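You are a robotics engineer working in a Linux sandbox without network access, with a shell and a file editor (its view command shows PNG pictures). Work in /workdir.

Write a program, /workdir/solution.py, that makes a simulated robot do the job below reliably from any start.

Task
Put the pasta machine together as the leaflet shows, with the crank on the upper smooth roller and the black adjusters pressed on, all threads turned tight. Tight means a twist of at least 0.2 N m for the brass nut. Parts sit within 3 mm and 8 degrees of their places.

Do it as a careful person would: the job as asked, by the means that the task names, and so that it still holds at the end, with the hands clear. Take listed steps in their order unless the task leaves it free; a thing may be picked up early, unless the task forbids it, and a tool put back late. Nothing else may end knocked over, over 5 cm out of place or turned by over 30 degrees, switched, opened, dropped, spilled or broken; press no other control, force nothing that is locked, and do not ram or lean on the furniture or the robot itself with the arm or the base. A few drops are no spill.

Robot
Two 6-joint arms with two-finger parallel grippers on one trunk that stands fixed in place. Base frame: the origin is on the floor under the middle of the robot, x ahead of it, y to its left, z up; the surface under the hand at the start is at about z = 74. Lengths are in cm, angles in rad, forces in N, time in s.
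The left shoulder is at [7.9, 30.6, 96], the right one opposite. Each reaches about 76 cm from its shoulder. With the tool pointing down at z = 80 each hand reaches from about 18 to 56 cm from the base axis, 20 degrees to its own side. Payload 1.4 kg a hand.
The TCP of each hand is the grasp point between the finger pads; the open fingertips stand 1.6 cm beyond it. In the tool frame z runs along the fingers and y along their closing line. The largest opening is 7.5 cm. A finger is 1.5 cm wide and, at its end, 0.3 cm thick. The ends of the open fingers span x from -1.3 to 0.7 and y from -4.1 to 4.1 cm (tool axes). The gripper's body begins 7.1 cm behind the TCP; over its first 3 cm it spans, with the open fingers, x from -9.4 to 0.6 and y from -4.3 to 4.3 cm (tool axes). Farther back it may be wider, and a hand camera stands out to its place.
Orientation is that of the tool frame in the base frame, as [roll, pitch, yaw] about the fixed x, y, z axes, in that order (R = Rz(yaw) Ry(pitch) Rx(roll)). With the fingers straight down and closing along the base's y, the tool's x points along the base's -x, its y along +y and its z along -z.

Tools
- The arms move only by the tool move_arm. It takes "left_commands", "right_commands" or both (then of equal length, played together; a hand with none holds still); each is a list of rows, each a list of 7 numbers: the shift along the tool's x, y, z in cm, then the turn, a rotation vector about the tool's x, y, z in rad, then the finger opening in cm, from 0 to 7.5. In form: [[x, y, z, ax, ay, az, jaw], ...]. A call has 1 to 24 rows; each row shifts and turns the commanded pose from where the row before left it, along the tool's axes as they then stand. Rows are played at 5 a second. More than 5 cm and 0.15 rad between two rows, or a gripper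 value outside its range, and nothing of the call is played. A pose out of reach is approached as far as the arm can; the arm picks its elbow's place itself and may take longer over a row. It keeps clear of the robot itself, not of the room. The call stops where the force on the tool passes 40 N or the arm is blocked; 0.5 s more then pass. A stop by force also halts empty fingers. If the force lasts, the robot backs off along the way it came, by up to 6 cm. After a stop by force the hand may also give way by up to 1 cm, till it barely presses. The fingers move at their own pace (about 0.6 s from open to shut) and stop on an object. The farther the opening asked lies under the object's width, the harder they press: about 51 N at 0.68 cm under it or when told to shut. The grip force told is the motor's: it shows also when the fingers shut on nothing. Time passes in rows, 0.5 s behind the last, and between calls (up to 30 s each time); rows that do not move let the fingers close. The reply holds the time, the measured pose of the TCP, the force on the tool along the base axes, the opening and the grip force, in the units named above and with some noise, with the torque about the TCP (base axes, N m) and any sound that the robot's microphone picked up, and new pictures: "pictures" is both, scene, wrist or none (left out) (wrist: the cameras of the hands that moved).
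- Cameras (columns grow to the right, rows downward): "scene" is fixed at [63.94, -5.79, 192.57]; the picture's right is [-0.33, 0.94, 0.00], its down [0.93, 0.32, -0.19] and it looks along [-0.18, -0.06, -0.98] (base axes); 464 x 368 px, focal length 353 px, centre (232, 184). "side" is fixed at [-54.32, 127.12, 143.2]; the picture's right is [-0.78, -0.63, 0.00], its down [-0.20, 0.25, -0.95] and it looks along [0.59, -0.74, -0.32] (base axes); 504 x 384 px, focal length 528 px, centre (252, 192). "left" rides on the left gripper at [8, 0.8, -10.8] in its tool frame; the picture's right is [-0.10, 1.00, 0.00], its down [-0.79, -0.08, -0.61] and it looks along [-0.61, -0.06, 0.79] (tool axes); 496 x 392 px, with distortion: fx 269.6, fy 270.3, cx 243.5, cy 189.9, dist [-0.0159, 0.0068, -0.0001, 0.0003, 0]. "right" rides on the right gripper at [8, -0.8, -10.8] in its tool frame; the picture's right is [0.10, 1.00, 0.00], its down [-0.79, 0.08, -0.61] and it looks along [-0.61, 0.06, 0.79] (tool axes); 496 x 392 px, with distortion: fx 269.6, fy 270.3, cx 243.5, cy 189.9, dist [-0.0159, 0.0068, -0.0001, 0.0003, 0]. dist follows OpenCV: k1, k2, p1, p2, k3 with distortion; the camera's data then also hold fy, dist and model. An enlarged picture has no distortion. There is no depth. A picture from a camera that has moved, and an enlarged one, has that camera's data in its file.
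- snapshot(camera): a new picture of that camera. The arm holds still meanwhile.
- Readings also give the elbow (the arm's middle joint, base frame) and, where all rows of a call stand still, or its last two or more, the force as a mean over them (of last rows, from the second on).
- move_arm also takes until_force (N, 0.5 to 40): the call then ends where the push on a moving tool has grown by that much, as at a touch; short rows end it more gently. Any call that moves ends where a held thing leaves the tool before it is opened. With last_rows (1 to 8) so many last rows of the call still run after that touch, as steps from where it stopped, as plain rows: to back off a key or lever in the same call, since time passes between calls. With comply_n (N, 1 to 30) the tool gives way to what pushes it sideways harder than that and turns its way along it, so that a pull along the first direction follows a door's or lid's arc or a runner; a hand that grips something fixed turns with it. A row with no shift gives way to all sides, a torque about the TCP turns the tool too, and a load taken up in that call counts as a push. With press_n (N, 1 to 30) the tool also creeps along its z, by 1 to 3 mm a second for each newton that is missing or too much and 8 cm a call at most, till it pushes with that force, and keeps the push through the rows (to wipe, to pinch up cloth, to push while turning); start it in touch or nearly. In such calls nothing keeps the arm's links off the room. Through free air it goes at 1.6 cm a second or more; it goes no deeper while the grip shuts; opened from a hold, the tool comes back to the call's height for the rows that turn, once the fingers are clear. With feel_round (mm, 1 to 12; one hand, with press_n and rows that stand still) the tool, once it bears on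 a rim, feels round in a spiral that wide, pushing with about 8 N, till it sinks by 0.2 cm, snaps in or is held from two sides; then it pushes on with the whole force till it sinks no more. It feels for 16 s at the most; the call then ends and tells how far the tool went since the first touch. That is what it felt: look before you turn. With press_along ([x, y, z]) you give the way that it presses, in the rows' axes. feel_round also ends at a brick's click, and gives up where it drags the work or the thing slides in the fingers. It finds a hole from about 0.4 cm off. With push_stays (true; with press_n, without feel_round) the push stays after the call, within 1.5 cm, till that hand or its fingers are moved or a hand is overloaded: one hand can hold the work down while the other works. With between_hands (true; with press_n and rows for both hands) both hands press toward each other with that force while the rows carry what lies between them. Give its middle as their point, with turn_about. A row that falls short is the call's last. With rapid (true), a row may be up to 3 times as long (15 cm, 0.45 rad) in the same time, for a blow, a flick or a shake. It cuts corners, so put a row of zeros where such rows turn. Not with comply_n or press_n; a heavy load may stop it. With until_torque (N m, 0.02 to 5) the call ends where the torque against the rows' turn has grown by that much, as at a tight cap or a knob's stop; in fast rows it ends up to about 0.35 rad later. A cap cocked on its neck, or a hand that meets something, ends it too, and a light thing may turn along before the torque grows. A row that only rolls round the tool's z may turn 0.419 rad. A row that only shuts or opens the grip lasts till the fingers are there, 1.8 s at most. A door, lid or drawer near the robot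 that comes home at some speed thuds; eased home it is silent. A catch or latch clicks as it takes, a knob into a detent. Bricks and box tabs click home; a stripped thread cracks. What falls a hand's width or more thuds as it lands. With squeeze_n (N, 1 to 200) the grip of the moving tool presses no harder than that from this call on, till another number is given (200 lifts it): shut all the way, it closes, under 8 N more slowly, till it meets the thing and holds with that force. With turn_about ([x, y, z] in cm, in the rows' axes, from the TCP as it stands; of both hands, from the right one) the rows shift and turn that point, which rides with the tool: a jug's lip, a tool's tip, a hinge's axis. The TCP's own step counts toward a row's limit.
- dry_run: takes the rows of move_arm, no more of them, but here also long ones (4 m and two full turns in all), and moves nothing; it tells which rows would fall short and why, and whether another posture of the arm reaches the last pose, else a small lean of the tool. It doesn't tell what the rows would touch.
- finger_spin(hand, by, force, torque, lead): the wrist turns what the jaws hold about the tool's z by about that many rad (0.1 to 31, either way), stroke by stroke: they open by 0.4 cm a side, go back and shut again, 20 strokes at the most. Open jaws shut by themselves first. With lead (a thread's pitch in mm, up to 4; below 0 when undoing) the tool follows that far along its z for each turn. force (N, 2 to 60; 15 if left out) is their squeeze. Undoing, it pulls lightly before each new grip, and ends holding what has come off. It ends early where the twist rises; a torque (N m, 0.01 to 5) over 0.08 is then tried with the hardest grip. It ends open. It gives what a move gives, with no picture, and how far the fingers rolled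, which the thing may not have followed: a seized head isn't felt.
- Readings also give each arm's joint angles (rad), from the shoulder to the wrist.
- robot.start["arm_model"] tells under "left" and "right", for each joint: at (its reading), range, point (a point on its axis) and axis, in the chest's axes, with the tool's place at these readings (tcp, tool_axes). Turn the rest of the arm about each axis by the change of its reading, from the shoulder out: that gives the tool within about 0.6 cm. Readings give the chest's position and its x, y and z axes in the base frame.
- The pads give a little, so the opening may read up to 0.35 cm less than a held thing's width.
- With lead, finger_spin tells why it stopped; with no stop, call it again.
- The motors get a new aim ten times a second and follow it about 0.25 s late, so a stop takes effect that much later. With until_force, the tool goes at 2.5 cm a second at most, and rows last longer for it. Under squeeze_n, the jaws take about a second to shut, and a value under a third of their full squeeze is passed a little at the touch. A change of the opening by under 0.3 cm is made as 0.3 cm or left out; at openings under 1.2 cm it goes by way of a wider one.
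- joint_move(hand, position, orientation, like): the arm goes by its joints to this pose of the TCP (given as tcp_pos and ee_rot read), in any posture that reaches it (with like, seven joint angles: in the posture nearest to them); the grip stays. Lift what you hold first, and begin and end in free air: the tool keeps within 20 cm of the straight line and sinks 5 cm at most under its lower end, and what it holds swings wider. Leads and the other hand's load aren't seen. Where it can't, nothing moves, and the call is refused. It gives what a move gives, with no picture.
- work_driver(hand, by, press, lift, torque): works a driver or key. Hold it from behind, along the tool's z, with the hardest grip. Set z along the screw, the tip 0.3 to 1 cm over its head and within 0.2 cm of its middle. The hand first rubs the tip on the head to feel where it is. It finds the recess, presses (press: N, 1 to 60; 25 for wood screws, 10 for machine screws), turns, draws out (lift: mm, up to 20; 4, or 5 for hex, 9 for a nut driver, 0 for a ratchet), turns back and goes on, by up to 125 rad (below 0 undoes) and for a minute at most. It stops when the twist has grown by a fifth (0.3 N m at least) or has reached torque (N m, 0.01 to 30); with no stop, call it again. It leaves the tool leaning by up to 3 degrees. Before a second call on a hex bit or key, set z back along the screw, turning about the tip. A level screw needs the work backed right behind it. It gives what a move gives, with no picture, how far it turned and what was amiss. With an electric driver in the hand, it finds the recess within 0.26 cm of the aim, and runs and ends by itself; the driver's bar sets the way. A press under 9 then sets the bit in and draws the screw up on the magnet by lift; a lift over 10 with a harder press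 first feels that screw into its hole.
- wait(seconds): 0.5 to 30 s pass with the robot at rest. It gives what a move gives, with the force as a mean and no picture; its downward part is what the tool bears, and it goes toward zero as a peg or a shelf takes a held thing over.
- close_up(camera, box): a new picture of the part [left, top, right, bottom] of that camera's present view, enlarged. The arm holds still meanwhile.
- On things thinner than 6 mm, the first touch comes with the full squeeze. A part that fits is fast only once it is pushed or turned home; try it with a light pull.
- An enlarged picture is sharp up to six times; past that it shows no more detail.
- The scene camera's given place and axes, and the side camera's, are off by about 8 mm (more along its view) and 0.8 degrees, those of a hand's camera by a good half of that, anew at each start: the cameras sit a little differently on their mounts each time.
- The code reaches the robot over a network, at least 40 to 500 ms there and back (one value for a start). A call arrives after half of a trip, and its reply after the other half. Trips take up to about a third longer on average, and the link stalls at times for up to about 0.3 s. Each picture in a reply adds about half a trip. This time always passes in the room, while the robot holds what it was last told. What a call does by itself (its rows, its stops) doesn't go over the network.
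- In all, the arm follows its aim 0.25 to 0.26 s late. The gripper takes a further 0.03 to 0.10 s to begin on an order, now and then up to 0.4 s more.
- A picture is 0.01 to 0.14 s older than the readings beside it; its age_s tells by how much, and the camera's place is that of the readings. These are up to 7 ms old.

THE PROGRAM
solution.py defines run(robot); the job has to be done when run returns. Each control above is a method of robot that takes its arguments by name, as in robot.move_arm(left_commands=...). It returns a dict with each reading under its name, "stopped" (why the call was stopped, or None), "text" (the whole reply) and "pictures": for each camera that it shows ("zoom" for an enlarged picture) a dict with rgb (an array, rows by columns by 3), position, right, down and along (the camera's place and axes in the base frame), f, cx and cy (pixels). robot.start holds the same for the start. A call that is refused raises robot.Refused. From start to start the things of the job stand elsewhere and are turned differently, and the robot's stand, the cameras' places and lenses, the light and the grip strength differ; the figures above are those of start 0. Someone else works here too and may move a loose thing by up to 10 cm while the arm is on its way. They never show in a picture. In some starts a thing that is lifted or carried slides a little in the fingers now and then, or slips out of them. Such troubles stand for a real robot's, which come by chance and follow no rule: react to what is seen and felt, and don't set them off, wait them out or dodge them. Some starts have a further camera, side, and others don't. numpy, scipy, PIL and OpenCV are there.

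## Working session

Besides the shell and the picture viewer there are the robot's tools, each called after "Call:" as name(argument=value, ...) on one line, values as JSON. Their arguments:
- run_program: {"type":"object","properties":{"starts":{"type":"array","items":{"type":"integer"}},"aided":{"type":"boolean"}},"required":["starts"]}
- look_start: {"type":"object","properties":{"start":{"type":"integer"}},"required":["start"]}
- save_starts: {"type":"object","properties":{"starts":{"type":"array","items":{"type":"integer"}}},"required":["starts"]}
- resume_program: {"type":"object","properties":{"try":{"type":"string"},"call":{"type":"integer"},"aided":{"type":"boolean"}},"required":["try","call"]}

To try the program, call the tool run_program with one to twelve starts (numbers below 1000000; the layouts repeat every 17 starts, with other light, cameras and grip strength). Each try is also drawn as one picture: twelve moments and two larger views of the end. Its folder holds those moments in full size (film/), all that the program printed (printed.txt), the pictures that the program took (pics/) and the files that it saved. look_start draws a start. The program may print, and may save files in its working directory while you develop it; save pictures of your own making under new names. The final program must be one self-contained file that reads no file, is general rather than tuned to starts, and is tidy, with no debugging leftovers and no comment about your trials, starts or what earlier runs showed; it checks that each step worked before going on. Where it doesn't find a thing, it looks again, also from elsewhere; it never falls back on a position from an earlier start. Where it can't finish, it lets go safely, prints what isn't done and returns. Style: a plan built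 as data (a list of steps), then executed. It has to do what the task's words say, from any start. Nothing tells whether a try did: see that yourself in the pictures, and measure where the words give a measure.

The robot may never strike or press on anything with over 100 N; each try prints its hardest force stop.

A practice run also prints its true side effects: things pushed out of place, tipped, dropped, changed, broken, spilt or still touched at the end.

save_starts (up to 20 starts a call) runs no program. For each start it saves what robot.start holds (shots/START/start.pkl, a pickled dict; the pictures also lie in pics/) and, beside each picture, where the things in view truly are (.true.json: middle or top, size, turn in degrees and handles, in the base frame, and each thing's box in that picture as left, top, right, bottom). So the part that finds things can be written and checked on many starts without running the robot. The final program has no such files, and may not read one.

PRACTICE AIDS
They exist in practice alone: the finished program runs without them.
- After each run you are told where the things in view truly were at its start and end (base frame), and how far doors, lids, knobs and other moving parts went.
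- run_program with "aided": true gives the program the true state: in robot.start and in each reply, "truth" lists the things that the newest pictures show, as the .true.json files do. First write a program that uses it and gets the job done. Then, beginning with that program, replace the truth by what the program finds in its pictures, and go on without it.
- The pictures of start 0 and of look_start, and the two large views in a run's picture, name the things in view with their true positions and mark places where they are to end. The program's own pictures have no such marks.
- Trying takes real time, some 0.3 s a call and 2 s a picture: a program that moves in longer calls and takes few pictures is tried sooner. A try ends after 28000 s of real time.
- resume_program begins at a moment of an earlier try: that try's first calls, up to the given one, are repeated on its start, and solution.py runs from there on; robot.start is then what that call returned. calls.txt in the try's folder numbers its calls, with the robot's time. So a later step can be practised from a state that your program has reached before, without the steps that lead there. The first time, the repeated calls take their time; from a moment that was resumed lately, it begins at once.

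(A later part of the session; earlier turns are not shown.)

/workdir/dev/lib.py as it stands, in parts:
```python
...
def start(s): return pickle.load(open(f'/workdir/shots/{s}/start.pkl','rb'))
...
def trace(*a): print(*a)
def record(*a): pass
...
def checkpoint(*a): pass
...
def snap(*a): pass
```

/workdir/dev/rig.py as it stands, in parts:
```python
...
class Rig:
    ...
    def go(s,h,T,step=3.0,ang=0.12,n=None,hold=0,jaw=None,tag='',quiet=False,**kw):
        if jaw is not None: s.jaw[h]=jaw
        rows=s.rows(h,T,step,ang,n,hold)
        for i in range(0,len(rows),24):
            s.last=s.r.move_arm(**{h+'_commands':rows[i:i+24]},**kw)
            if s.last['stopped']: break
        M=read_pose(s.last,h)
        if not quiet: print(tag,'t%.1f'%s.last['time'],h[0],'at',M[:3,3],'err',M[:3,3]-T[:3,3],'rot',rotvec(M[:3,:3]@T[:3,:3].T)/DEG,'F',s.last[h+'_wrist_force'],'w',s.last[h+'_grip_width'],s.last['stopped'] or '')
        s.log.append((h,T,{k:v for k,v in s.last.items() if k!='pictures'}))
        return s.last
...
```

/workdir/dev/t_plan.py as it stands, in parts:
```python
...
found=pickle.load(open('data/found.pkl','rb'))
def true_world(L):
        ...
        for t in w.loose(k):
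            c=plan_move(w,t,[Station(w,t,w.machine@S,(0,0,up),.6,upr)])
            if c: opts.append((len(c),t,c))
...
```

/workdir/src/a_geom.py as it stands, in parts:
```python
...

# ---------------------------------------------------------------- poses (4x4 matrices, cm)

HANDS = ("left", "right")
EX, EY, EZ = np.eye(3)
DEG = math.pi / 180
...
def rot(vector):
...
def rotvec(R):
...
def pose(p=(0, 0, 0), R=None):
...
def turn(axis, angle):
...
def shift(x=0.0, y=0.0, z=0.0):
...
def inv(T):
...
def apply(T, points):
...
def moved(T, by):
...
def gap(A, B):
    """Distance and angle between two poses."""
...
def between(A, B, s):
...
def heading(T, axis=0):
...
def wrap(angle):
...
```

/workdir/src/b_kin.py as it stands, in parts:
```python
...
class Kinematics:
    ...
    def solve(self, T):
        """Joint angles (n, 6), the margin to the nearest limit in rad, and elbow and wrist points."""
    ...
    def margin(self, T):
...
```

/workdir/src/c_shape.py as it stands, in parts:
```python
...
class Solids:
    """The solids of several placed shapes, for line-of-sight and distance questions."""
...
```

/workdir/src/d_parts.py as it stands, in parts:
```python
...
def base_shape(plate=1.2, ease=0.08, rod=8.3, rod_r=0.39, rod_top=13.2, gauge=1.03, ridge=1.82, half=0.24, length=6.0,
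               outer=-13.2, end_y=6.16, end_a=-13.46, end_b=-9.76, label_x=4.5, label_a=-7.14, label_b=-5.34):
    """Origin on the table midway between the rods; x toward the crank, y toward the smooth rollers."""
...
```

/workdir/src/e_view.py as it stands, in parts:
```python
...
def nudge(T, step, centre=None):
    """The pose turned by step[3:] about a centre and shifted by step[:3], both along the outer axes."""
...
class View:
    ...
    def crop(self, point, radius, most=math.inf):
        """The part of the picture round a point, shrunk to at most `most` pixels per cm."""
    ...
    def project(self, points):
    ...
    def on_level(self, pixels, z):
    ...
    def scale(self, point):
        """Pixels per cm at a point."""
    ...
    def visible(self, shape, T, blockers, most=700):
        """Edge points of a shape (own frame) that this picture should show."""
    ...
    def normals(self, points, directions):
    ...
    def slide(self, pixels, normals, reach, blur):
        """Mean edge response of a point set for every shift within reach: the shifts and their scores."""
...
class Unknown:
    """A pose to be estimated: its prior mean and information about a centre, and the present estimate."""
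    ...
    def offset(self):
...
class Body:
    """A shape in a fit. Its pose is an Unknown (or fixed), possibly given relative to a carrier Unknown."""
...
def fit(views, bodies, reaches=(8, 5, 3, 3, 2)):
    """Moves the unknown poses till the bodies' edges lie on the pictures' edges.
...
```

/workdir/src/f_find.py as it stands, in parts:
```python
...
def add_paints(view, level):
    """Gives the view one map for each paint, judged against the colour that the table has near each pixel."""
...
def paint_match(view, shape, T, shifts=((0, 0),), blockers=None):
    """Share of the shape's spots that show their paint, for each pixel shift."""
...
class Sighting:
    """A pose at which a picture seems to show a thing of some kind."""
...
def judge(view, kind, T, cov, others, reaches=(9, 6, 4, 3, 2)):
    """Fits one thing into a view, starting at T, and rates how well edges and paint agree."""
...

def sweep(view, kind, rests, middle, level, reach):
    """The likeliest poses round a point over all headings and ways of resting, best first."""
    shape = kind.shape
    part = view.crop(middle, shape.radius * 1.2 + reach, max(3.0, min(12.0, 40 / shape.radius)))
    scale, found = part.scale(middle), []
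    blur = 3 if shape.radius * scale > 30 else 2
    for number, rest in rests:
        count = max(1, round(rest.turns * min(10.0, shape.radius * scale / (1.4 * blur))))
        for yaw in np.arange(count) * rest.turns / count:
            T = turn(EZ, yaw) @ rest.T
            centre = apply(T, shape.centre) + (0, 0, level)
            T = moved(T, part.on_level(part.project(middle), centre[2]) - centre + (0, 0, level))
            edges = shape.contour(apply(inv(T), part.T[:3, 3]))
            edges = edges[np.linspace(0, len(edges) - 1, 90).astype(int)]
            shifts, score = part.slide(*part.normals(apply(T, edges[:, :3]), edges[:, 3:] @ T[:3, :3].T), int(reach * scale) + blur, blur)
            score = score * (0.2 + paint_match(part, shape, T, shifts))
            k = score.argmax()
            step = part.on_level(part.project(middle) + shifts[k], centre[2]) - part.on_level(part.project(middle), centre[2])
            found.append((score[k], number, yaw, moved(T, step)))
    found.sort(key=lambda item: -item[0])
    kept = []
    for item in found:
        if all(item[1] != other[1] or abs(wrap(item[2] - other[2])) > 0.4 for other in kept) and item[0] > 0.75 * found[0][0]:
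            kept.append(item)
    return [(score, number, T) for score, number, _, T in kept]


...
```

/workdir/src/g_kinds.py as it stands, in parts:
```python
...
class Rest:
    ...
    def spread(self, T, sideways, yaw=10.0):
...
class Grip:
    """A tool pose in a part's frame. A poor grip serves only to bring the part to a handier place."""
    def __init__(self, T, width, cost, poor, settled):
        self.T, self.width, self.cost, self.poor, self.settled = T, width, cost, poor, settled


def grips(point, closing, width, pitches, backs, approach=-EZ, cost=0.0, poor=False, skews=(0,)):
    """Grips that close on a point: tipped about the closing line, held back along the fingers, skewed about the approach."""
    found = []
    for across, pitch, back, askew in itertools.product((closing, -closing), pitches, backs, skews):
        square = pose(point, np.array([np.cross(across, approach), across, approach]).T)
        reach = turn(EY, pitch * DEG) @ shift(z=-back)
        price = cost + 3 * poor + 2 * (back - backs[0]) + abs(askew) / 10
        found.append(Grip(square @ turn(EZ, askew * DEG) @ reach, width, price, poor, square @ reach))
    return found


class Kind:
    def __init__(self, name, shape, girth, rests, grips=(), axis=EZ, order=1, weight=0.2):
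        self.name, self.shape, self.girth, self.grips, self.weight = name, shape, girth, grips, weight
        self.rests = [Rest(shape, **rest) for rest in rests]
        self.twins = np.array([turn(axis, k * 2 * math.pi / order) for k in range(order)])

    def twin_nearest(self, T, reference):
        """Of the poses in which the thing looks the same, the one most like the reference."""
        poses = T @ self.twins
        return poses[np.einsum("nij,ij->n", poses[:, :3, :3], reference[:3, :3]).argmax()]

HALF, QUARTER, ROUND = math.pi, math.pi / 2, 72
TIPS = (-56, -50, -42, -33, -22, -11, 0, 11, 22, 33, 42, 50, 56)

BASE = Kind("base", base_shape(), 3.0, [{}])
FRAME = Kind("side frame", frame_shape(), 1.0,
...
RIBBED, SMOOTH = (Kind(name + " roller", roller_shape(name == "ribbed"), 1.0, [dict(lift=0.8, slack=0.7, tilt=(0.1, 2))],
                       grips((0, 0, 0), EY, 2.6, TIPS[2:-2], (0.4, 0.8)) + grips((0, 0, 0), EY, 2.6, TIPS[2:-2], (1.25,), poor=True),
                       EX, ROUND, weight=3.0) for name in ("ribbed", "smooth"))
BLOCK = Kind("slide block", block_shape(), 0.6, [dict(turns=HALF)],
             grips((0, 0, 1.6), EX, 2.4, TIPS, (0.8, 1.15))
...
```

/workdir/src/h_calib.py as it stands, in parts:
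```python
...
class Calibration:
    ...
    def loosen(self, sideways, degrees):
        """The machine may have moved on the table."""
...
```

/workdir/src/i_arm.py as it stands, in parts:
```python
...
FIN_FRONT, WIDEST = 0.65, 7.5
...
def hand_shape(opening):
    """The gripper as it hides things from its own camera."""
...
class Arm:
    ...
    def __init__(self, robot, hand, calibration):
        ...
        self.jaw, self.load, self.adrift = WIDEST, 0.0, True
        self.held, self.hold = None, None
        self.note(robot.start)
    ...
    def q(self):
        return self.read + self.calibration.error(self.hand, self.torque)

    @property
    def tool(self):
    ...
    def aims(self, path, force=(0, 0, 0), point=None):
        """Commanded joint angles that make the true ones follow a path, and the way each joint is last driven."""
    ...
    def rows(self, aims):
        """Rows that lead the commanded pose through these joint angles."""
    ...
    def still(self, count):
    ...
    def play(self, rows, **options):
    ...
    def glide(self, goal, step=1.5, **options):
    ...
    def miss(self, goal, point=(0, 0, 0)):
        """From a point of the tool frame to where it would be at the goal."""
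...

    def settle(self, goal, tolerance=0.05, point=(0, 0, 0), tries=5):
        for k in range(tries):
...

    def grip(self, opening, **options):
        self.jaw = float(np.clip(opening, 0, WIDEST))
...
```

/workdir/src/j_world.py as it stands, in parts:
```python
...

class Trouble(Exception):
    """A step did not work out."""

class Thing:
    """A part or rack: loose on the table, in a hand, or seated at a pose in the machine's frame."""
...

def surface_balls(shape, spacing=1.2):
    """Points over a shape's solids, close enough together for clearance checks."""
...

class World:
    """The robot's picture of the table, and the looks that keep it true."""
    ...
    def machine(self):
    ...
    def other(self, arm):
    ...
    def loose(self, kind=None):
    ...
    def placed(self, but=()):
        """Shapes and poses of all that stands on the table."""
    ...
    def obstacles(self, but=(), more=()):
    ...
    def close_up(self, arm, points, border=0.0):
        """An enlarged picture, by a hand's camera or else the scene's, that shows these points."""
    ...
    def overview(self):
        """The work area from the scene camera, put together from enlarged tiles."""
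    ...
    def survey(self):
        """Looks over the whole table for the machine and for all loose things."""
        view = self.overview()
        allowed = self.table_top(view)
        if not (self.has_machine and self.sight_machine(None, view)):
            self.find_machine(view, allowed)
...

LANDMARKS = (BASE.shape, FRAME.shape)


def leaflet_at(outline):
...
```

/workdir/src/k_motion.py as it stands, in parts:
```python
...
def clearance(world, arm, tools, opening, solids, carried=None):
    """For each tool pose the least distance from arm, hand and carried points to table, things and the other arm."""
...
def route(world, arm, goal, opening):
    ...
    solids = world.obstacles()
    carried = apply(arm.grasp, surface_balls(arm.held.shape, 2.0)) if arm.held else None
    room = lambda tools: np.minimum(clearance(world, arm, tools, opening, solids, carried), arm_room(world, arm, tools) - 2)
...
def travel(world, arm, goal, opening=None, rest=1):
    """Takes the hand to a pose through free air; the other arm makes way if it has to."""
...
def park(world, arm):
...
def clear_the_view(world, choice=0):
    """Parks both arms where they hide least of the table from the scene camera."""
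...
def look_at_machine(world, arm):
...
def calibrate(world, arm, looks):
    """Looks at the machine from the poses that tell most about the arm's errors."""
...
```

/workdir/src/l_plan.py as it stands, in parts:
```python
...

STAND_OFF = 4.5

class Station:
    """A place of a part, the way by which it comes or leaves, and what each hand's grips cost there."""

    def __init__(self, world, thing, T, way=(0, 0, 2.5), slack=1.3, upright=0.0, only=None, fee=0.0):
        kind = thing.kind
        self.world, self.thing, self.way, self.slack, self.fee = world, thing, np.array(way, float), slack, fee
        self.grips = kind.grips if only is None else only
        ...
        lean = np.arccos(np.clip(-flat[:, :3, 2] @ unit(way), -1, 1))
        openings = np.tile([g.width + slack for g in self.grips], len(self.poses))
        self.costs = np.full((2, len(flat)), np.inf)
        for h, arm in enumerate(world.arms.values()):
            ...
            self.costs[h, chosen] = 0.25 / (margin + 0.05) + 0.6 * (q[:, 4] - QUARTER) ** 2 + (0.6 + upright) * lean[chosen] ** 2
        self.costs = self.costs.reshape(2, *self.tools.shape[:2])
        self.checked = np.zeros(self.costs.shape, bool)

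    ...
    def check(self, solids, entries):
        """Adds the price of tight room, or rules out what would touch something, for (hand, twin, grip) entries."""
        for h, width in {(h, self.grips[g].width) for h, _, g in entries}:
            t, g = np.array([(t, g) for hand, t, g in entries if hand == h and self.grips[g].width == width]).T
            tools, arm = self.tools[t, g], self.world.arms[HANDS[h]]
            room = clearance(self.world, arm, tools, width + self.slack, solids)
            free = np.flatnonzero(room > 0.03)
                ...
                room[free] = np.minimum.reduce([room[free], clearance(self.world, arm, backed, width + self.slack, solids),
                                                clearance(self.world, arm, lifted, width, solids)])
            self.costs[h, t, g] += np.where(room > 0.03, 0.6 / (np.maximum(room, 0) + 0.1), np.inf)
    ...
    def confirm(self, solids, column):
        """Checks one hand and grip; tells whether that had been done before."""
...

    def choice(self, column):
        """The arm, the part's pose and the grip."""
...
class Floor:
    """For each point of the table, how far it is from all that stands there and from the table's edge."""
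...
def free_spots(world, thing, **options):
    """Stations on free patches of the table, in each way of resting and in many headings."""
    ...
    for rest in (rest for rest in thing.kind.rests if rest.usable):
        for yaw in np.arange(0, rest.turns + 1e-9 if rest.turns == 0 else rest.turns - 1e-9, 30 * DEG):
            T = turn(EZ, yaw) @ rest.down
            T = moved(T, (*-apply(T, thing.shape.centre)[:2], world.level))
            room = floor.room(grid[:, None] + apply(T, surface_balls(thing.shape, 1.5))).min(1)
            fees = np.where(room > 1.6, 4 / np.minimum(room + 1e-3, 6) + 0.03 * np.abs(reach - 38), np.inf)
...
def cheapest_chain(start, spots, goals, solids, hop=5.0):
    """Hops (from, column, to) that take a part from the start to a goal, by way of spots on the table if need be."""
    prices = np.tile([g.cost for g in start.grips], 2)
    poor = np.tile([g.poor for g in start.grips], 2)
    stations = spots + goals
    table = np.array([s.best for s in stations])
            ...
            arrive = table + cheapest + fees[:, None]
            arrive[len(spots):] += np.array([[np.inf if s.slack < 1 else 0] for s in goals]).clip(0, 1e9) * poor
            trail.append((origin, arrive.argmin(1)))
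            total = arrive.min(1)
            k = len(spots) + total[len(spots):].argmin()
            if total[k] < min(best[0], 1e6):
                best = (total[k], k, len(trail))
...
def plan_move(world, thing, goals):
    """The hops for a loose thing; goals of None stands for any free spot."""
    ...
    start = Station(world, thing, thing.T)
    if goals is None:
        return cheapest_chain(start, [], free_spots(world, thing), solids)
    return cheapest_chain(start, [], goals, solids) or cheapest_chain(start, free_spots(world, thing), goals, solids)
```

```bash
cd /workdir; python3 - <<'E'
s=open('src/g_kinds.py').read()
s=s.replace('reach = turn(EY, pitch * DEG)','reach = turn(EY, -pitch * DEG)')
s=s.replace('''grips((0, 0, 0), EY, 2.6, TIPS[2:-2], (0.4, 0.8)) + grips((0, 0, 0), EY, 2.6, TIPS[2:-2], (1.25,), poor=True),
                       EX, ROUND''','''grips((0, 0, 0), EY, 2.6, TIPS[2:-2], (0.4, 0.8))
                       + [g for x in (-6, -3, 0, 3, 6) for g in grips((x, 0, 0), EY, 2.6, (-42, -20, 0, 20, 42), (0.7, 1.3), cost=abs(x) / 2, poor=True)],
                       EX, ROUND''')
s=s.replace('''        self.T, self.width, self.cost, self.poor, self.settled = T, width, cost, poor, settled
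''','''        self.T, self.width, self.cost, self.poor, self.settled = T, width, cost, poor, settled
        self.slack = 0.8 if poor else 1.3
''')
open('src/g_kinds.py','w').write(s)
s=open('src/l_plan.py').read()
s=s.replace('way=(0, 0, 2.5), slack=1.3, upright=0.0, only=None, fee=0.0):','way=(0, 0, 2.5), final=False, upright=0.0, only=None, fee=0.0):')
s=s.replace('self.way, self.slack, self.fee = world, thing, np.array(way, float), slack, fee','self.way, self.final, self.fee = world, thing, np.array(way, float), final, fee')
s=s.replace('''        openings = np.tile([g.width + slack for g in self.grips], len(self.poses))
''','''        self.openings = np.array([g.width + (RELEASE if final else g.slack) for g in self.grips])
        openings = np.tile(self.openings, len(self.poses))
''').replace('STAND_OFF = 4.5','STAND_OFF, RELEASE = 4.5, 0.6')
s=s.replace('''        self.costs = self.costs.reshape(2, *self.tools.shape[:2])
''','''        self.costs = self.costs.reshape(2, *self.tools.shape[:2]) + [np.inf if final and g.poor else 0 for g in self.grips]
''')
s=s.replace('''        for h, width in {(h, self.grips[g].width) for h, _, g in entries}:
            t, g = np.array([(t, g) for hand, t, g in entries if hand == h and self.grips[g].width == width]).T
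''','''        for h, opening in {(h, self.openings[g]) for h, _, g in entries}:
            t, g = np.array([(t, g) for hand, t, g in entries if hand == h and self.openings[g] == opening]).T
''').replace('width + self.slack','opening').replace('lifted, width, solids','lifted, opening - RELEASE, solids')
s=s.replace('''    poor = np.tile([g.poor for g in start.grips], 2)
''','').replace('''            arrive[len(spots):] += np.array([[np.inf if s.slack < 1 else 0] for s in goals]).clip(0, 1e9) * poor
''','').replace('if total[k] < min(best[0], 1e6):','if total[k] < best[0]:')
s=s.replace('''    def choice(self, column):''','''    def is_open(self, solids):
        """Whether any grip works here."""
        while np.isfinite(self.best.min()):
            if self.confirm(solids, self.best.argmin()):
                return True
        return False

    def choice(self, column):''')
s=s.replace('''    if goals is None:
        return cheapest_chain(start, [], free_spots(world, thing), solids)
''','''    if not start.is_open(solids):
        return None
    if goals is None:
        return cheapest_chain(start, [], free_spots(world, thing), solids)
''')
s=s.replace("np.arange(0, rest.turns + 1e-9 if rest.turns == 0 else rest.turns - 1e-9, 30 * DEG)","np.arange(max(1, round(rest.turns / DEG / 30))) * 30 * DEG")
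open('src/l_plan.py','w').write(s)

s=open('src/j_world.py').read()
s=s.replace('''

LANDMARKS = ''','''
    def sight_thing(self, arm, thing):
        """Fits a loose thing afresh into a hand's picture; tells whether it is still about where it was."""
        kind, shape = thing.kind, thing.shape
        view = add_paints(self.close_up(arm, apply(thing.T, shape.corners), 3.0), self.level)
        others = self.placed([thing]) + [(hand_shape(arm.width), arm.tool)]
        rest = kind.rest_of(thing.T)
        starts = [thing.T, slid(view, shape, thing.T, 2.0, Solids(others + [(shape, thing.T)]))]
        if rest.turns > 4:
            starts.append(nudge(starts[1], np.array([0, 0, 0, 0, 0, math.pi]), apply(starts[1], shape.centre)))
        cov = lambda T: rest.spread(T, 0.6, 5.0) + spread(0.2, 0.4)
        best = max((judge(view, kind, T, cov(T), others) for T in starts), key=lambda s: s.score)
        if best.score < kind.sure:
            guesses = sweep(view, kind, list(enumerate(kind.rests)), thing.centre, self.level, 2.5)[:4]
            best = max([best] + [judge(view, kind, T, kind.rests[n].spread(T, 1.0) + spread(0.2, 0.4), others) for _, n, T in guesses], key=lambda s: s.score)
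        trace("thing", kind.name, "score %.2f" % best.score, best.centre - thing.centre, "turn %.1f" % (gap(kind.twin_nearest(best.T, thing.T), thing.T)[1] / DEG), best.centre)
        snap(kind.name, view, [Body(shape, best.T)] + [Body(s, T, matched=False) for s, T in others])
        if best.score > kind.sure - 0.15:
            thing.T, thing.cov = best.T, best.cov
        return best.score > kind.sure - 0.15

    def sight_held(self, arm, view, grasps, freedom=1.0):
        """Fits the held thing into its hand's picture, starting from likely poses in the tool frame; gives the support."""
        shape, tool = arm.held.shape, arm.tool
        part = view.crop(apply(tool @ grasps[0], shape.centre), 1.6 * shape.radius + 1.5, 45.0)
        cov = spread(freedom * np.array([0.25, 0.1, 0.25]), freedom * np.array([2.0, 4.0, 2.0]), tool)
        hand, outcomes = Body(hand_shape(arm.width), tool, matched=False), []
        for grasp in grasps:
            body = Body(shape, Unknown(tool @ grasp, cov, tool[:3, 3]))
            fit([(part, None)], [body, hand], (12, 9, 6, 4, 3, 3, 2))
            outcomes.append(body)
        best = max(outcomes, key=lambda body: body.support)
        trace("held", arm.held.kind.name, "support %.2f seen %d" % (best.support, best.seen), tool[:3, :3].T @ best.where.offset[:3], tool[:3, :3].T @ best.where.offset[3:] / DEG, "width", arm.width)
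        snap("held", part, [best, hand])
        arm.hold = inv(view.T) @ best.T
        return best.support


LANDMARKS = ''')
open('src/j_world.py','w').write(s)

s=open('src/f_find.py').read()
s=s.replace('''def sweep(''','''def slid(view, shape, T, reach, blockers):
    """The pose shifted along the table, by up to `reach`, to where edges and paint agree best."""
    middle = apply(T, shape.centre)
    part = view.crop(middle, shape.radius * 1.4 + reach, max(8.0, min(20.0, 60 / shape.radius)))
    edges = part.visible(shape, T, blockers, 100)
    if len(edges) < 10:
        return T
    shifts, score = part.slide(*part.normals(apply(T, edges[:, :3]), edges[:, 3:] @ T[:3, :3].T), int(reach * part.scale(middle)), 2)
    best = shifts[(score * (0.2 + paint_match(part, shape, T, shifts, blockers))).argmax()]
    return moved(T, part.on_level(part.project(middle) + best, middle[2]) - middle)


def sweep(''')
open('src/f_find.py','w').write(s)

s=open('src/g_kinds.py').read()
s=s.replace('order=1, weight=0.2):','order=1, weight=0.2, sure=0.65):').replace('self.grips, self.weight = name, shape, girth, grips, weight','self.grips, self.weight, self.sure = name, shape, girth, grips, weight, sure')
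s=s.replace('EX, ROUND, weight=3.0)','EX, ROUND, weight=3.0, sure=0.55)')
s=s.replace('''    def twin_nearest(''','''    def rest_of(self, T):
        return max(self.rests, key=lambda rest: (rest.T @ self.twins)[:, 2, :3].dot(T[2, :3]).max())

    def twin_nearest(''')
open('src/g_kinds.py','w').write(s)
E
cat > src/m_handle.py <<'E'
# ---------------------------------------------------------------- picking up and putting down

class Lost(Trouble):
    """A thing is not where it was believed to be."""


def look_at_held(world, arm, grasps=None, freedom=1.0):
    view = world.close_up(arm, apply(arm.tool @ arm.grasp, arm.held.shape.corners), 1.0)
    return world.sight_held(arm, view, grasps or [arm.grasp], freedom)


def close_fingers(arm, width):
    jaws = [width + 0.25, width - 0.2, 0.0, 0.0] if width > 1.2 else [0.0, 0.0]
    arm.jaw = 0.0
    arm.play([[0, 0, 0, 0, 0, 0, min(jaw, WIDEST)] for jaw in jaws])


def pick(world, arm, thing, T, grip):
    """Takes a loose thing; gives False, with the hand still empty, if it lies so differently that another grip is due."""
    kind, planned = thing.kind, T @ grip.T
    travel(world, arm, planned @ shift(z=-STAND_OFF), grip.width + grip.slack, rest=2)
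    if not world.sight_thing(arm, thing):
        raise Lost(f"the {kind.name} is not where it was")
    T = kind.twin_nearest(thing.T, T)
    tool = T @ grip.T
    distance, angle = gap(tool, planned)
    room = clearance(world, arm, tool, grip.width + grip.slack, world.obstacles([thing]))[0]
    trace("pick", arm.hand, kind.name, "off %.2f %.1f room %.2f margin %.2f" % (distance, angle / DEG, room, arm.kin.margin(tool)[0]))
    if distance > 1.5 or angle > 12 * DEG or arm.kin.margin(tool)[0] < 0 or room < -0.1:
        return False
    arm.reach(tool @ shift(z=-2.2), 0.25)
    arm.reach(tool, 0.2, tries=2)
    slip = inv(arm.tool) @ tool
    slip = pose(slip[:3, 3] * (1, 0, 1), rot(rotvec(slip) * EY))
    close_fingers(arm, grip.width)
    if arm.width < max(0.25, 0.6 * grip.width - 0.2) or arm.width > grip.width + 1.0:
        let_go(world, arm, grip.width + grip.slack + 0.5)
        raise Lost(f"the fingers missed the {kind.name}")
    grasps = [slip @ inv(grip.settled), slip @ inv(grip.T)]
    arm.held, arm.hold, arm.load, arm.gripped = thing, inv(arm.mount) @ grasps[0], kind.weight, grip
    arm.glide(moved(arm.tool, (0, 0, 2.8)), 0.9, rest=2)
    check_hold(arm, 0.25)
    if look_at_held(world, arm, grasps[:1 + grip.poor]) < 0.4:
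        trace("POOR VIEW OF HELD")
    return True


def check_hold(arm, least):
    if arm.width < least:
        thing, arm.held, arm.load = arm.held, None, 0.0
        raise Lost(f"the {thing.kind.name} slipped out of the fingers")


def let_go(world, arm, opening):
    """Takes the strain off the arm, opens the fingers and draws them straight back."""
    arm.relax()
    arm.held, arm.load = None, 0.0
    arm.grip(opening)
    arm.glide(arm.tool @ shift(z=-STAND_OFF), 1.2, free=False)


def held_station(world, arm, T, **options):
    """A station for the thing as it sits in this hand."""
    grip = Grip(inv(arm.grasp), arm.width, 0.0, False, None)
    station = Station(world, arm.held, T, only=[grip], **options)
    station.costs[HANDS.index(world.other(arm).hand)] = np.inf
    return station


def put_down(world, arm, T):
    """Stands the held thing on the table, at T or a twin of it."""
    thing = arm.held
    tools = T @ thing.kind.twins @ inv(arm.grasp)
    room = np.minimum(arm.kin.margin(tools), 0.3) - 0.1 * np.arccos(-tools[:, 2, 2].clip(-1, 1))
    tool = thing.kind.twin_nearest(T, T) @ inv(arm.grasp) if arm.kin.margin(T @ inv(arm.grasp))[0] > 0.02 else tools[room.argmax()]
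    travel(world, arm, moved(tool, (0, 0, 2.5)))
    check_hold(arm, 0.25)
    look_at_held(world, arm, freedom=0.5)
    tool = thing.kind.twin_nearest(T, tool @ arm.grasp) @ inv(arm.grasp)
    arm.glide(moved(tool, (0, 0, 0.5)), 1.0)
    arm.load = 0.0
    arm.glide(moved(tool, (0, 0, -0.45)), 0.35, free=False, rest=2)
    landed = arm.tool @ arm.grasp
    trace("put", thing.kind.name, landed[:3, 3] - T[:3, 3])
    thing.T, thing.cov = moved(landed, (0, 0, world.level - apply(landed, thing.shape.corners)[:, 2].min())), spread((0.2, 0.2, 0.1), 2)
    let_go(world, arm, arm.width + 1.0)
E
python3 - <<'E'
s=open('/workdir/src/i_arm.py').read()
a=s.index('    def settle('); b=s.index('    def grip(')
s=s[:a]+'''    def reach(self, goal, tolerance, point=(0, 0, 0), tries=3, step=1.0):
        """Glides to a pose through free air, and again while a point of the tool misses its place by too much."""
        for _ in range(tries):
            if not self.glide(goal, step):
                raise Trouble(f"the {self.hand} hand met something")
            record("reach", self.hand, self.miss(goal, point))
            if np.linalg.norm(self.miss(goal, point)) < tolerance:
                break

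    def relax(self):
        """Brings the command back to where the arm is, so that it presses on nothing."""
        self.play(self.rows([(self.aim + self.read) / 2, self.read]))

'''+s[b:]
s=s.replace('self.held, self.hold = None, None','self.held, self.hold, self.gripped = None, None, None')
open('/workdir/src/i_arm.py','w').write(s)
s=open('/workdir/src/j_world.py').read()
a=s.index('class Trouble'); b=s.index('class Thing')
t=s[a:b]; s=s[:a]+s[b:]
open('/workdir/src/j_world.py','w').write(s)
s=open('/workdir/src/a_geom.py').read()
s=s.replace('''# ---------------------------------------------------------------- poses''','\n'+t+'''# ---------------------------------------------------------------- poses''')
open('/workdir/src/a_geom.py','w').write(s)
E
cd dev; sed -i 's/(0,0,up),.6,upr/(0,0,up),True,upr/' t_plan.py; (echo "LS=(5,7,13,14,15,16)"; cat t_plan.py) | python3 -
```

```text
5 ~cra~rol~rol ro:l0p,l11 bl:l42p,r11 ba:r0,r11 nut:FAIL[] nut:FAIL[] ad:l44 ad:r10,r45,r0 34s
7 ~cra~blo~nut bl:l50p,r11 ba:r0,r11 nu:r33 nu:r0 gu:l56,l11 ad:r26 ad:r12 20s
13 ~cra~adj bl:l42p,l11 bl:r50p,l11 bl:l56p,r11 blo:FAIL[[73, -5]] nu:r11 nu:r0 gu:l50,l33 ad:r45 ad:r31 29s
14 ~cra ro:l30p,l11 bl:r50,r11 blo:FAIL[[77, 29]] nu:r42 nu:r11 ad:r44 ad:r44 9s
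15 ~cra~nut bl:l42p,l22 bl:l42p,r11 ba:r0,r11 nu:r11 nu:r0 gu:r50,l22 ad:r15 ad:r44 23s
16 ~cra~blo~blo ro:l20p,l0 ba:r11p,r11 nu:r50 nu:r22 ad:r12 ad:r1 13s
```

```bash
cd /workdir; python3 - <<'E'
s=open('src/g_kinds.py').read()
s=s.replace('''BASE = Kind("base", base_shape(), 3.0, [{}])''','''ROD = 8.3
BASE = Kind("base", base_shape(), 3.0, [{}], [g for x in (-ROD, ROD) for a in range(0, 180, 15)
                                             for g in grips((x, 0, 5.8), rot(EZ * a * DEG) @ EX, 2.0, (42, 50), (0.3,))])''')
open('src/g_kinds.py','w').write(s)
E
cat > src/n_job.py <<'E'
# ---------------------------------------------------------------- getting the table ready

def look_over_table(world, choice=0):
    clear_the_view(world, choice)
    world.survey()


def learn_arms(world):
    for arm in world.arms.values():
        calibrate(world, arm, 6)


def use(world, arm):
    """Gets the other arm out of the way."""
    park(world, world.other(arm))
    return arm


def set_aside(world, thing):
    """Moves a loose part to a free spot within easy reach."""
    for _ in range(4):
        chain = plan_move(world, thing, None)
        if chain is None:
            raise Trouble(f"no hand can get at the {thing.kind.name}")
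        start, column, spot = chain[0]
        arm, T, grip = start.choice(column)
        if pick(world, use(world, arm), thing, T, grip):
            return put_down(world, arm, spot.choice(column)[1])
    raise Trouble(f"no grip works for the {thing.kind.name}")


def swept_by(world, T):
    """The patch of table over which the base slides to this pose."""
    plate = BASE.shape.hulls[0]
    return np.vstack([apply(between(world.machine, T, s), plate) for s in (0, 0.5, 1)])


def in_the_way(world, T, things):
    patch = cv2.convexHull(swept_by(world, T)[:, :2].astype(np.float32))
    depth = lambda t: max(cv2.pointPolygonTest(patch, p[:2].tolist(), True) for p in apply(t.T, t.shape.outline))
    return [t for t in things if depth(t) > -1.6]


def rod_reach(world, T):
    """How far the farther rod is from the shoulder on its side."""
    rods = apply(T, [(-ROD, 0, 0), (ROD, 0, 0)])[:, :2]
    return max(np.linalg.norm(rods - arm.kin.root[:2], axis=1).min() for arm in world.arms.values())


def choose_berth(world):
    """A place for the base where a hand can stand straight over each rod, with little in the way."""
    racks, parts = [t for t in world.loose() if not t.kind.grips], [t for t in world.loose() if t.kind.grips]
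    floor = Floor(world, [(t.shape, t.T) for t in racks])
    facing = math.copysign(QUARTER, heading(world.machine))
    places = [pose((x, y, world.level), rot(EZ * (facing + a * DEG))) for x in range(38, 47, 2) for y in range(-6, 8, 2) for a in (-12, -6, 0, 6, 12)]

    def price(T):
        room = floor.room(apply(T, BASE.shape.outline)).min()
        return (20 * len(in_the_way(world, T, racks)) + len(in_the_way(world, T, parts)) + 6 / (room + 0.1)
                + 0.6 * max(0, rod_reach(world, T) - 41) + 0.05 * abs(wrap(heading(T) - facing)) / DEG)

    return min((T for T in places if rod_reach(world, T) < 44.5), key=price)


def slide_base(world):
    """Takes the base by its two rods and slides it to its berth."""
    base = Thing(Sighting(BASE, world.machine, None, 1.0))
    ends = [Station(world, base, T, way=(0, 0, 0.1)) for T in (world.machine, world.berth)]
    obstacles = [world.obstacles(), Solids([(BASE.shape, world.berth)])]
    holds = {}
    for h, arm in enumerate(world.arms.values()):
        own = np.array([apply(world.machine, g.T[:3, 3])[1] * arm.kin.side < world.machine[1, 3] * arm.kin.side for g in BASE.grips])
        for end, solids in zip(ends, obstacles):
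            end.check(solids, [(h, 0, g) for g in np.flatnonzero(own & np.isfinite(end.costs[h, 0]))])
        costs = np.where(own, ends[0].costs[h, 0] + ends[1].costs[h, 0], np.inf)
        if not np.isfinite(costs.min()):
            raise Trouble(f"the {arm.hand} hand cannot get at the base")
        holds[arm] = BASE.grips[costs.argmin()].T
    for arm, hold in holds.items():
        travel(world, arm, world.machine @ hold @ shift(z=-STAND_OFF), 3.5, rest=2)
        look_at_machine(world, arm)
        arm.reach(world.machine @ hold, 0.3, tries=2)
    for arm in holds:
        close_fingers(arm, 0.8)
        if arm.width < 0.3:
            raise Trouble(f"the {arm.hand} hand missed its rod")
    rods = {arm: apply(inv(arm.tool), apply(world.machine @ hold, (0, 0, 0))) for arm, hold in holds.items()}
    holds = {arm: inv(world.machine) @ arm.tool for arm in holds}
    now, pull = world.machine, dict.fromkeys(holds, 0.0)
    for _ in range(4):
        count = math.ceil(gap(now, world.berth)[0] / 0.7 + 12 * gap(now, world.berth)[1]) + 2
        rows = {}
        for arm, hold in holds.items():
            path = arm.kin.solve(np.array([between(now, world.berth, (k + 1) / count) @ hold for k in range(count)]))[0]
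            pull[arm] += 2.5
            way = (world.berth @ hold - now @ hold)[:3, 3]
            rows[arm] = arm.rows(arm.aims(path, pull[arm] * way / max(1.0, np.linalg.norm(way)))[0])
        play_together(rows)
        now = pose_from_pair([apply(hold, rods[arm]) for arm, hold in holds.items()], [apply(arm.tool, rods[arm]) for arm in holds], world.level)
        trace("slide", now[:3, 3], heading(now) / DEG, [arm.reply[arm.hand + "_wrist_force"] for arm in holds])
        if gap(now, world.berth)[0] < 0.8 and gap(now, world.berth)[1] < 3 * DEG:
            break
    world.calibration.machine = now
    world.calibration.loosen(0.6, 2)
    for arm in holds:
        arm.relax()
    for arm in holds:
        let_go(world, arm, 3.5)
    world.berth = None


def pose_from_pair(own, found, level):
    """The pose on the table that takes two points of a body to where they were found."""
    angle = lambda pair: math.atan2(*(pair[1] - pair[0])[1::-1])
    R = rot(EZ * (angle(found) - angle(own)))
    return pose((*(np.mean(found, 0) - R @ np.mean(own, 0))[:2], level), R)


def bring_base_near(world):
    for _ in range(3):
        if rod_reach(world, world.machine) < 45:
            return
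        world.berth = choose_berth(world)
        trace("berth", world.berth[:3, 3], heading(world.berth) / DEG)
        for thing in in_the_way(world, world.berth, [t for t in world.loose() if t.kind.grips]):
            set_aside(world, thing)
        checkpoint(world, "cleared")
        slide_base(world)
        look_over_table(world)
    raise Trouble("the base does not come within reach")
E
python3 - <<'E'
s=open('/workdir/src/i_arm.py').read()
s+='''

def play_together(rows):
    """Plays rows for both arms at once."""
    length = max(map(len, rows.values())) + 2
    rows = {arm: own + arm.still(length - len(own)) for arm, own in rows.items()}
    for first in range(0, length, 24):
        robot = next(iter(rows)).robot
        reply = robot.move_arm(**{arm.hand + "_commands": own[first:first + 24] for arm, own in rows.items()})
        if reply["stopped"]:
            break
    for arm in rows:
        (arm.halted if reply["stopped"] else arm.note)(reply)
    return not reply["stopped"]
'''
open('/workdir/src/i_arm.py','w').write(s)
s=open('/workdir/src/j_world.py').read()
a=s.index('def surface_balls'); b=s.index('class World')
s=s[:a]+s[b:]
s=s.replace('''        view = self.overview()
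''','''        view = self.overview()
        record_view(view)
''')
open('/workdir/src/j_world.py','w').write(s)
s=open('/workdir/src/c_shape.py').read()
s=s.replace('''        return self

    def contour''','''        self.outline = self.surface(1.5)
        return self

    def surface(self, spacing):
        """Points over the solids, close enough together for clearance checks."""
        points = []
        for T, half, is_round in self.solid_list:
            grid = np.stack(np.meshgrid(*(np.linspace(-1, 1, 1 + min(20, math.ceil(2 * h / spacing))) for h in half)), -1).reshape(-1, 3)
            grid = grid[np.abs(grid).max(1) == 1]
            if is_round:
                grid[:, :2] /= np.maximum(1, np.hypot(grid[:, :1], grid[:, 1:2]))
            points.append(apply(T, grid * half))
        points = np.vstack(points)
        return points[np.unique(np.round(points / (0.6 * spacing)), axis=0, return_index=True)[1]]

    def contour''')
open('/workdir/src/c_shape.py','w').write(s)
for f,a,b in (('k_motion','surface_balls(arm.held.shape, 2.0)','arm.held.shape.outline'),('l_plan','surface_balls(thing.shape, 1.5)','thing.shape.outline')):
    s=open(f'/workdir/src/{f}.py').read(); open(f'/workdir/src/{f}.py','w').write(s.replace(a,b))
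E
cat >> dev/trace.py <<'E'
def record_view(v):
    w=copy.copy(v); w.maps={}; w.paints=None; d=dict(w.__dict__); d['rgb']=cv2.imencode('.jpg',v.rgb,[cv2.IMWRITE_JPEG_QUALITY,97,cv2.IMWRITE_JPEG_SAMPLING_FACTOR,cv2.IMWRITE_JPEG_SAMPLING_FACTOR_444])[1]
    pickle.dump(d,open('view_%d.pkl'%_N[0],'wb'))
E
echo "def record_view(*a): pass" >> dev/lib.py
cat > /tmp/x.py <<'E'
def main(robot):
    world=World(robot)
    look_over_table(world); learn_arms(world); checkpoint(world,'cal')
    bring_base_near(world); checkpoint(world,'near')
E
python3 dev/build.py dev/trace.py /tmp/x.py; cd dev; cat > /tmp/c.py <<'E'
exec(open('t_plan.py').read())
for L in range(17):
    w=true_world(L); t0=time.time(); B=choose_berth(w); print(L,B[:2,3],round(heading(B)/DEG),[t.kind.name[-5:] for t in in_the_way(w,B,w.loose())],round(rod_reach(w,B),1),'%.1fs'%(time.time()-t0))
E
python3 - < /tmp/c.py
```

```text
0 [40. -2.] -78 ['block', 'block'] 40.9 0.3s
1 [40.  4.] -102 ['crank', 'block', 'block', 'block', 'uster'] 41.4 0.2s
2 [44.  2.] -96 [] 44.1 0.3s
3 [38. -4.] -90 ['crank', 'block', 'block'] 41.1 0.2s
4 [38.  6.] -90 ['crank', 'block'] 42.3 0.3s
5 [38. -4.] -90 ['crank'] 41.1 0.2s
6 [38.  4.] -90 ['crank', 'block', 'block', 'block'] 41.1 0.2s
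7 [38. -4.] -90 ['crank', 's nut'] 41.1 0.3s
8 [42.  4.] -102 [] 43.0 0.2s
9 [38.  4.] -90 ['crank', 'block', 'block', 's nut'] 41.1 0.3s
10 [38.  6.] -96 ['crank', 'block', 'block', 'block'] 41.7 0.2s
11 [38. -2.] 90 ['crank', 'block', 'block'] 39.8 0.2s
12 [38.  6.] 90 ['crank', 'block', 's nut', ' rack'] 42.3 0.2s
13 [38.  0.] -90 ['crank', 'uster'] 38.7 0.2s
14 [38.  2.] -90 ['crank'] 39.8 0.2s
15 [40. -2.] -90 ['crank'] 41.5 0.2s
16 [38.  4.] -90 ['crank', 'block', 'block'] 41.1 0.2s
```

Call:
run_program(starts=[20,29])

```text
start 20: the program ran to its end; ended at 211 s after 114 calls; force stops 0; side effects: none; picture: runs/017_start20/film.png
truly, at the start (base frame, cm): machine base middle [57.3, 5.9, 80.6], turned -92.0 degrees; smooth roller middle [44.0, 38.6, 76.6], turned -85.0 degrees; ribbed roller middle [50.5, 39.1, 76.6], turned -85.0 degrees; smooth roller middle [63.4, 46.7, 75.5], turned 43.0 degrees; ribbed roller middle [37.5, 38.0, 76.6], turned -85.0 degrees; slide block middle [40.6, 24.5, 75.0], turned -6.0 degrees; slide block middle [45.8, 10.5, 75.0], turned -22.0 degrees; side frame middle [60.2, -20.1, 79.9], turned -93.0 degrees; top bar middle [43.3, -20.8, 76.3], turned -88.0 degrees; slide block middle [44.4, -9.0, 75.0], turned 2.0 degrees; slide block middle [44.4, 19.4, 75.0], turned -94.0 degrees; side frame middle [59.9, -27.0, 79.9], turned -93.0 degrees; top bar middle [41.9, -26.8, 76.3], turned -103.0 degrees; gear guard middle [66.6, 26.5, 79.4], turned 119.0 degrees; crank handle middle [40.8, 1.5, 75.0], turned -90.0 degrees; brass nut middle [56.2, -12.5, 74.9], turned -134.0 degrees
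truly, at the end (base frame, cm): machine base middle [45.2, 1.7, 80.6], turned -94.0 degrees; smooth roller middle [44.0, 38.6, 76.6], turned -85.0 degrees; ribbed roller middle [50.5, 39.1, 76.6], turned -85.0 degrees; smooth roller middle [63.4, 46.7, 75.5], turned 43.0 degrees; ribbed roller middle [37.5, 38.0, 76.6], turned -85.0 degrees; slide block middle [40.6, 24.5, 75.0], turned -6.0 degrees; slide block middle [48.2, 24.9, 75.0], turned 149.0 degrees; side frame middle [60.2, -20.1, 79.9], turned -93.0 degrees; top bar middle [43.3, -20.8, 76.3], turned -88.0 degrees; slide block middle [53.1, -41.2, 75.0], turned -61.0 degrees; slide block middle [44.4, 19.4, 75.0], turned -94.0 degrees; side frame middle [59.9, -27.0, 79.9], turned -93.0 degrees; top bar middle [41.9, -26.8, 76.3], turned -103.0 degrees; gear guard middle [66.6, 26.5, 79.4], turned 119.0 degrees; crank handle middle [42.3, -45.5, 75.0], turned 150.0 degrees; brass nut middle [56.2, -12.5, 74.9], turned -134.0 degrees
CRASH

start 29: the program ran to its end; ended at 214 s after 111 calls; force stops 0; side effects: none; picture: runs/017_start29/film.png
truly, at the start (base frame, cm): machine base middle [62.1, 6.4, 80.6], turned 72.0 degrees; smooth roller middle [46.5, 42.7, 76.6], turned -85.0 degrees; ribbed roller middle [53.0, 43.3, 76.6], turned -85.0 degrees; smooth roller middle [59.4, 43.8, 76.6], turned -85.0 degrees; ribbed roller middle [40.0, 42.2, 76.6], turned -85.0 degrees; slide block middle [34.4, 40.8, 75.0], turned 123.0 degrees; slide block middle [39.6, -0.9, 75.0], turned 174.0 degrees; side frame middle [58.4, -14.6, 79.9], turned -81.0 degrees; top bar middle [62.5, -16.9, 75.9], turned 98.0 degrees; slide block middle [34.6, 45.7, 75.0], turned 154.0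 degrees; slide block middle [55.6, 23.7, 75.0], turned -176.0 degrees; side frame middle [59.5, -21.5, 79.9], turned -81.0 degrees; top bar middle [40.0, -15.9, 76.3], turned -61.0 degrees; gear guard middle [73.7, 34.7, 79.4], turned -73.0 degrees; crank handle middle [40.5, 8.1, 75.0], turned -122.0 degrees; brass nut middle [47.2, 21.7, 74.9], turned 149.0 degrees
truly, at the end (base frame, cm): machine base middle [39.3, 3.4, 80.6], turned 92.0 degrees; smooth roller middle [46.5, 42.7, 76.6], turned -85.0 degrees; ribbed roller middle [53.0, 43.3, 76.6], turned -85.0 degrees; smooth roller middle [59.4, 43.8, 76.6], turned -85.0 degrees; ribbed roller middle [40.0, 42.2, 76.6], turned -85.0 degrees; slide block middle [34.4, 40.8, 75.0], turned 123.0 degrees; slide block middle [47.3, -25.8, 75.0], turned 61.0 degrees; side frame middle [58.4, -14.6, 79.9], turned -81.0 degrees; top bar middle [62.5, -16.9, 75.9], turned 98.0 degrees; slide block middle [34.6, 45.7, 75.0], turned 154.0 degrees; slide block middle [55.6, 23.7, 75.0], turned -176.0 degrees; side frame middle [59.5, -21.5, 79.9], turned -81.0 degrees; top bar middle [40.0, -16.4, 76.2], turned -58.0 degrees; gear guard middle [73.7, 34.7, 79.4], turned -73.0 degrees; crank handle middle [42.6, -33.0, 75.0], turned 91.0 degrees; brass nut middle [47.2, 21.7, 74.9], turned 149.0 degrees
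CRASH
```

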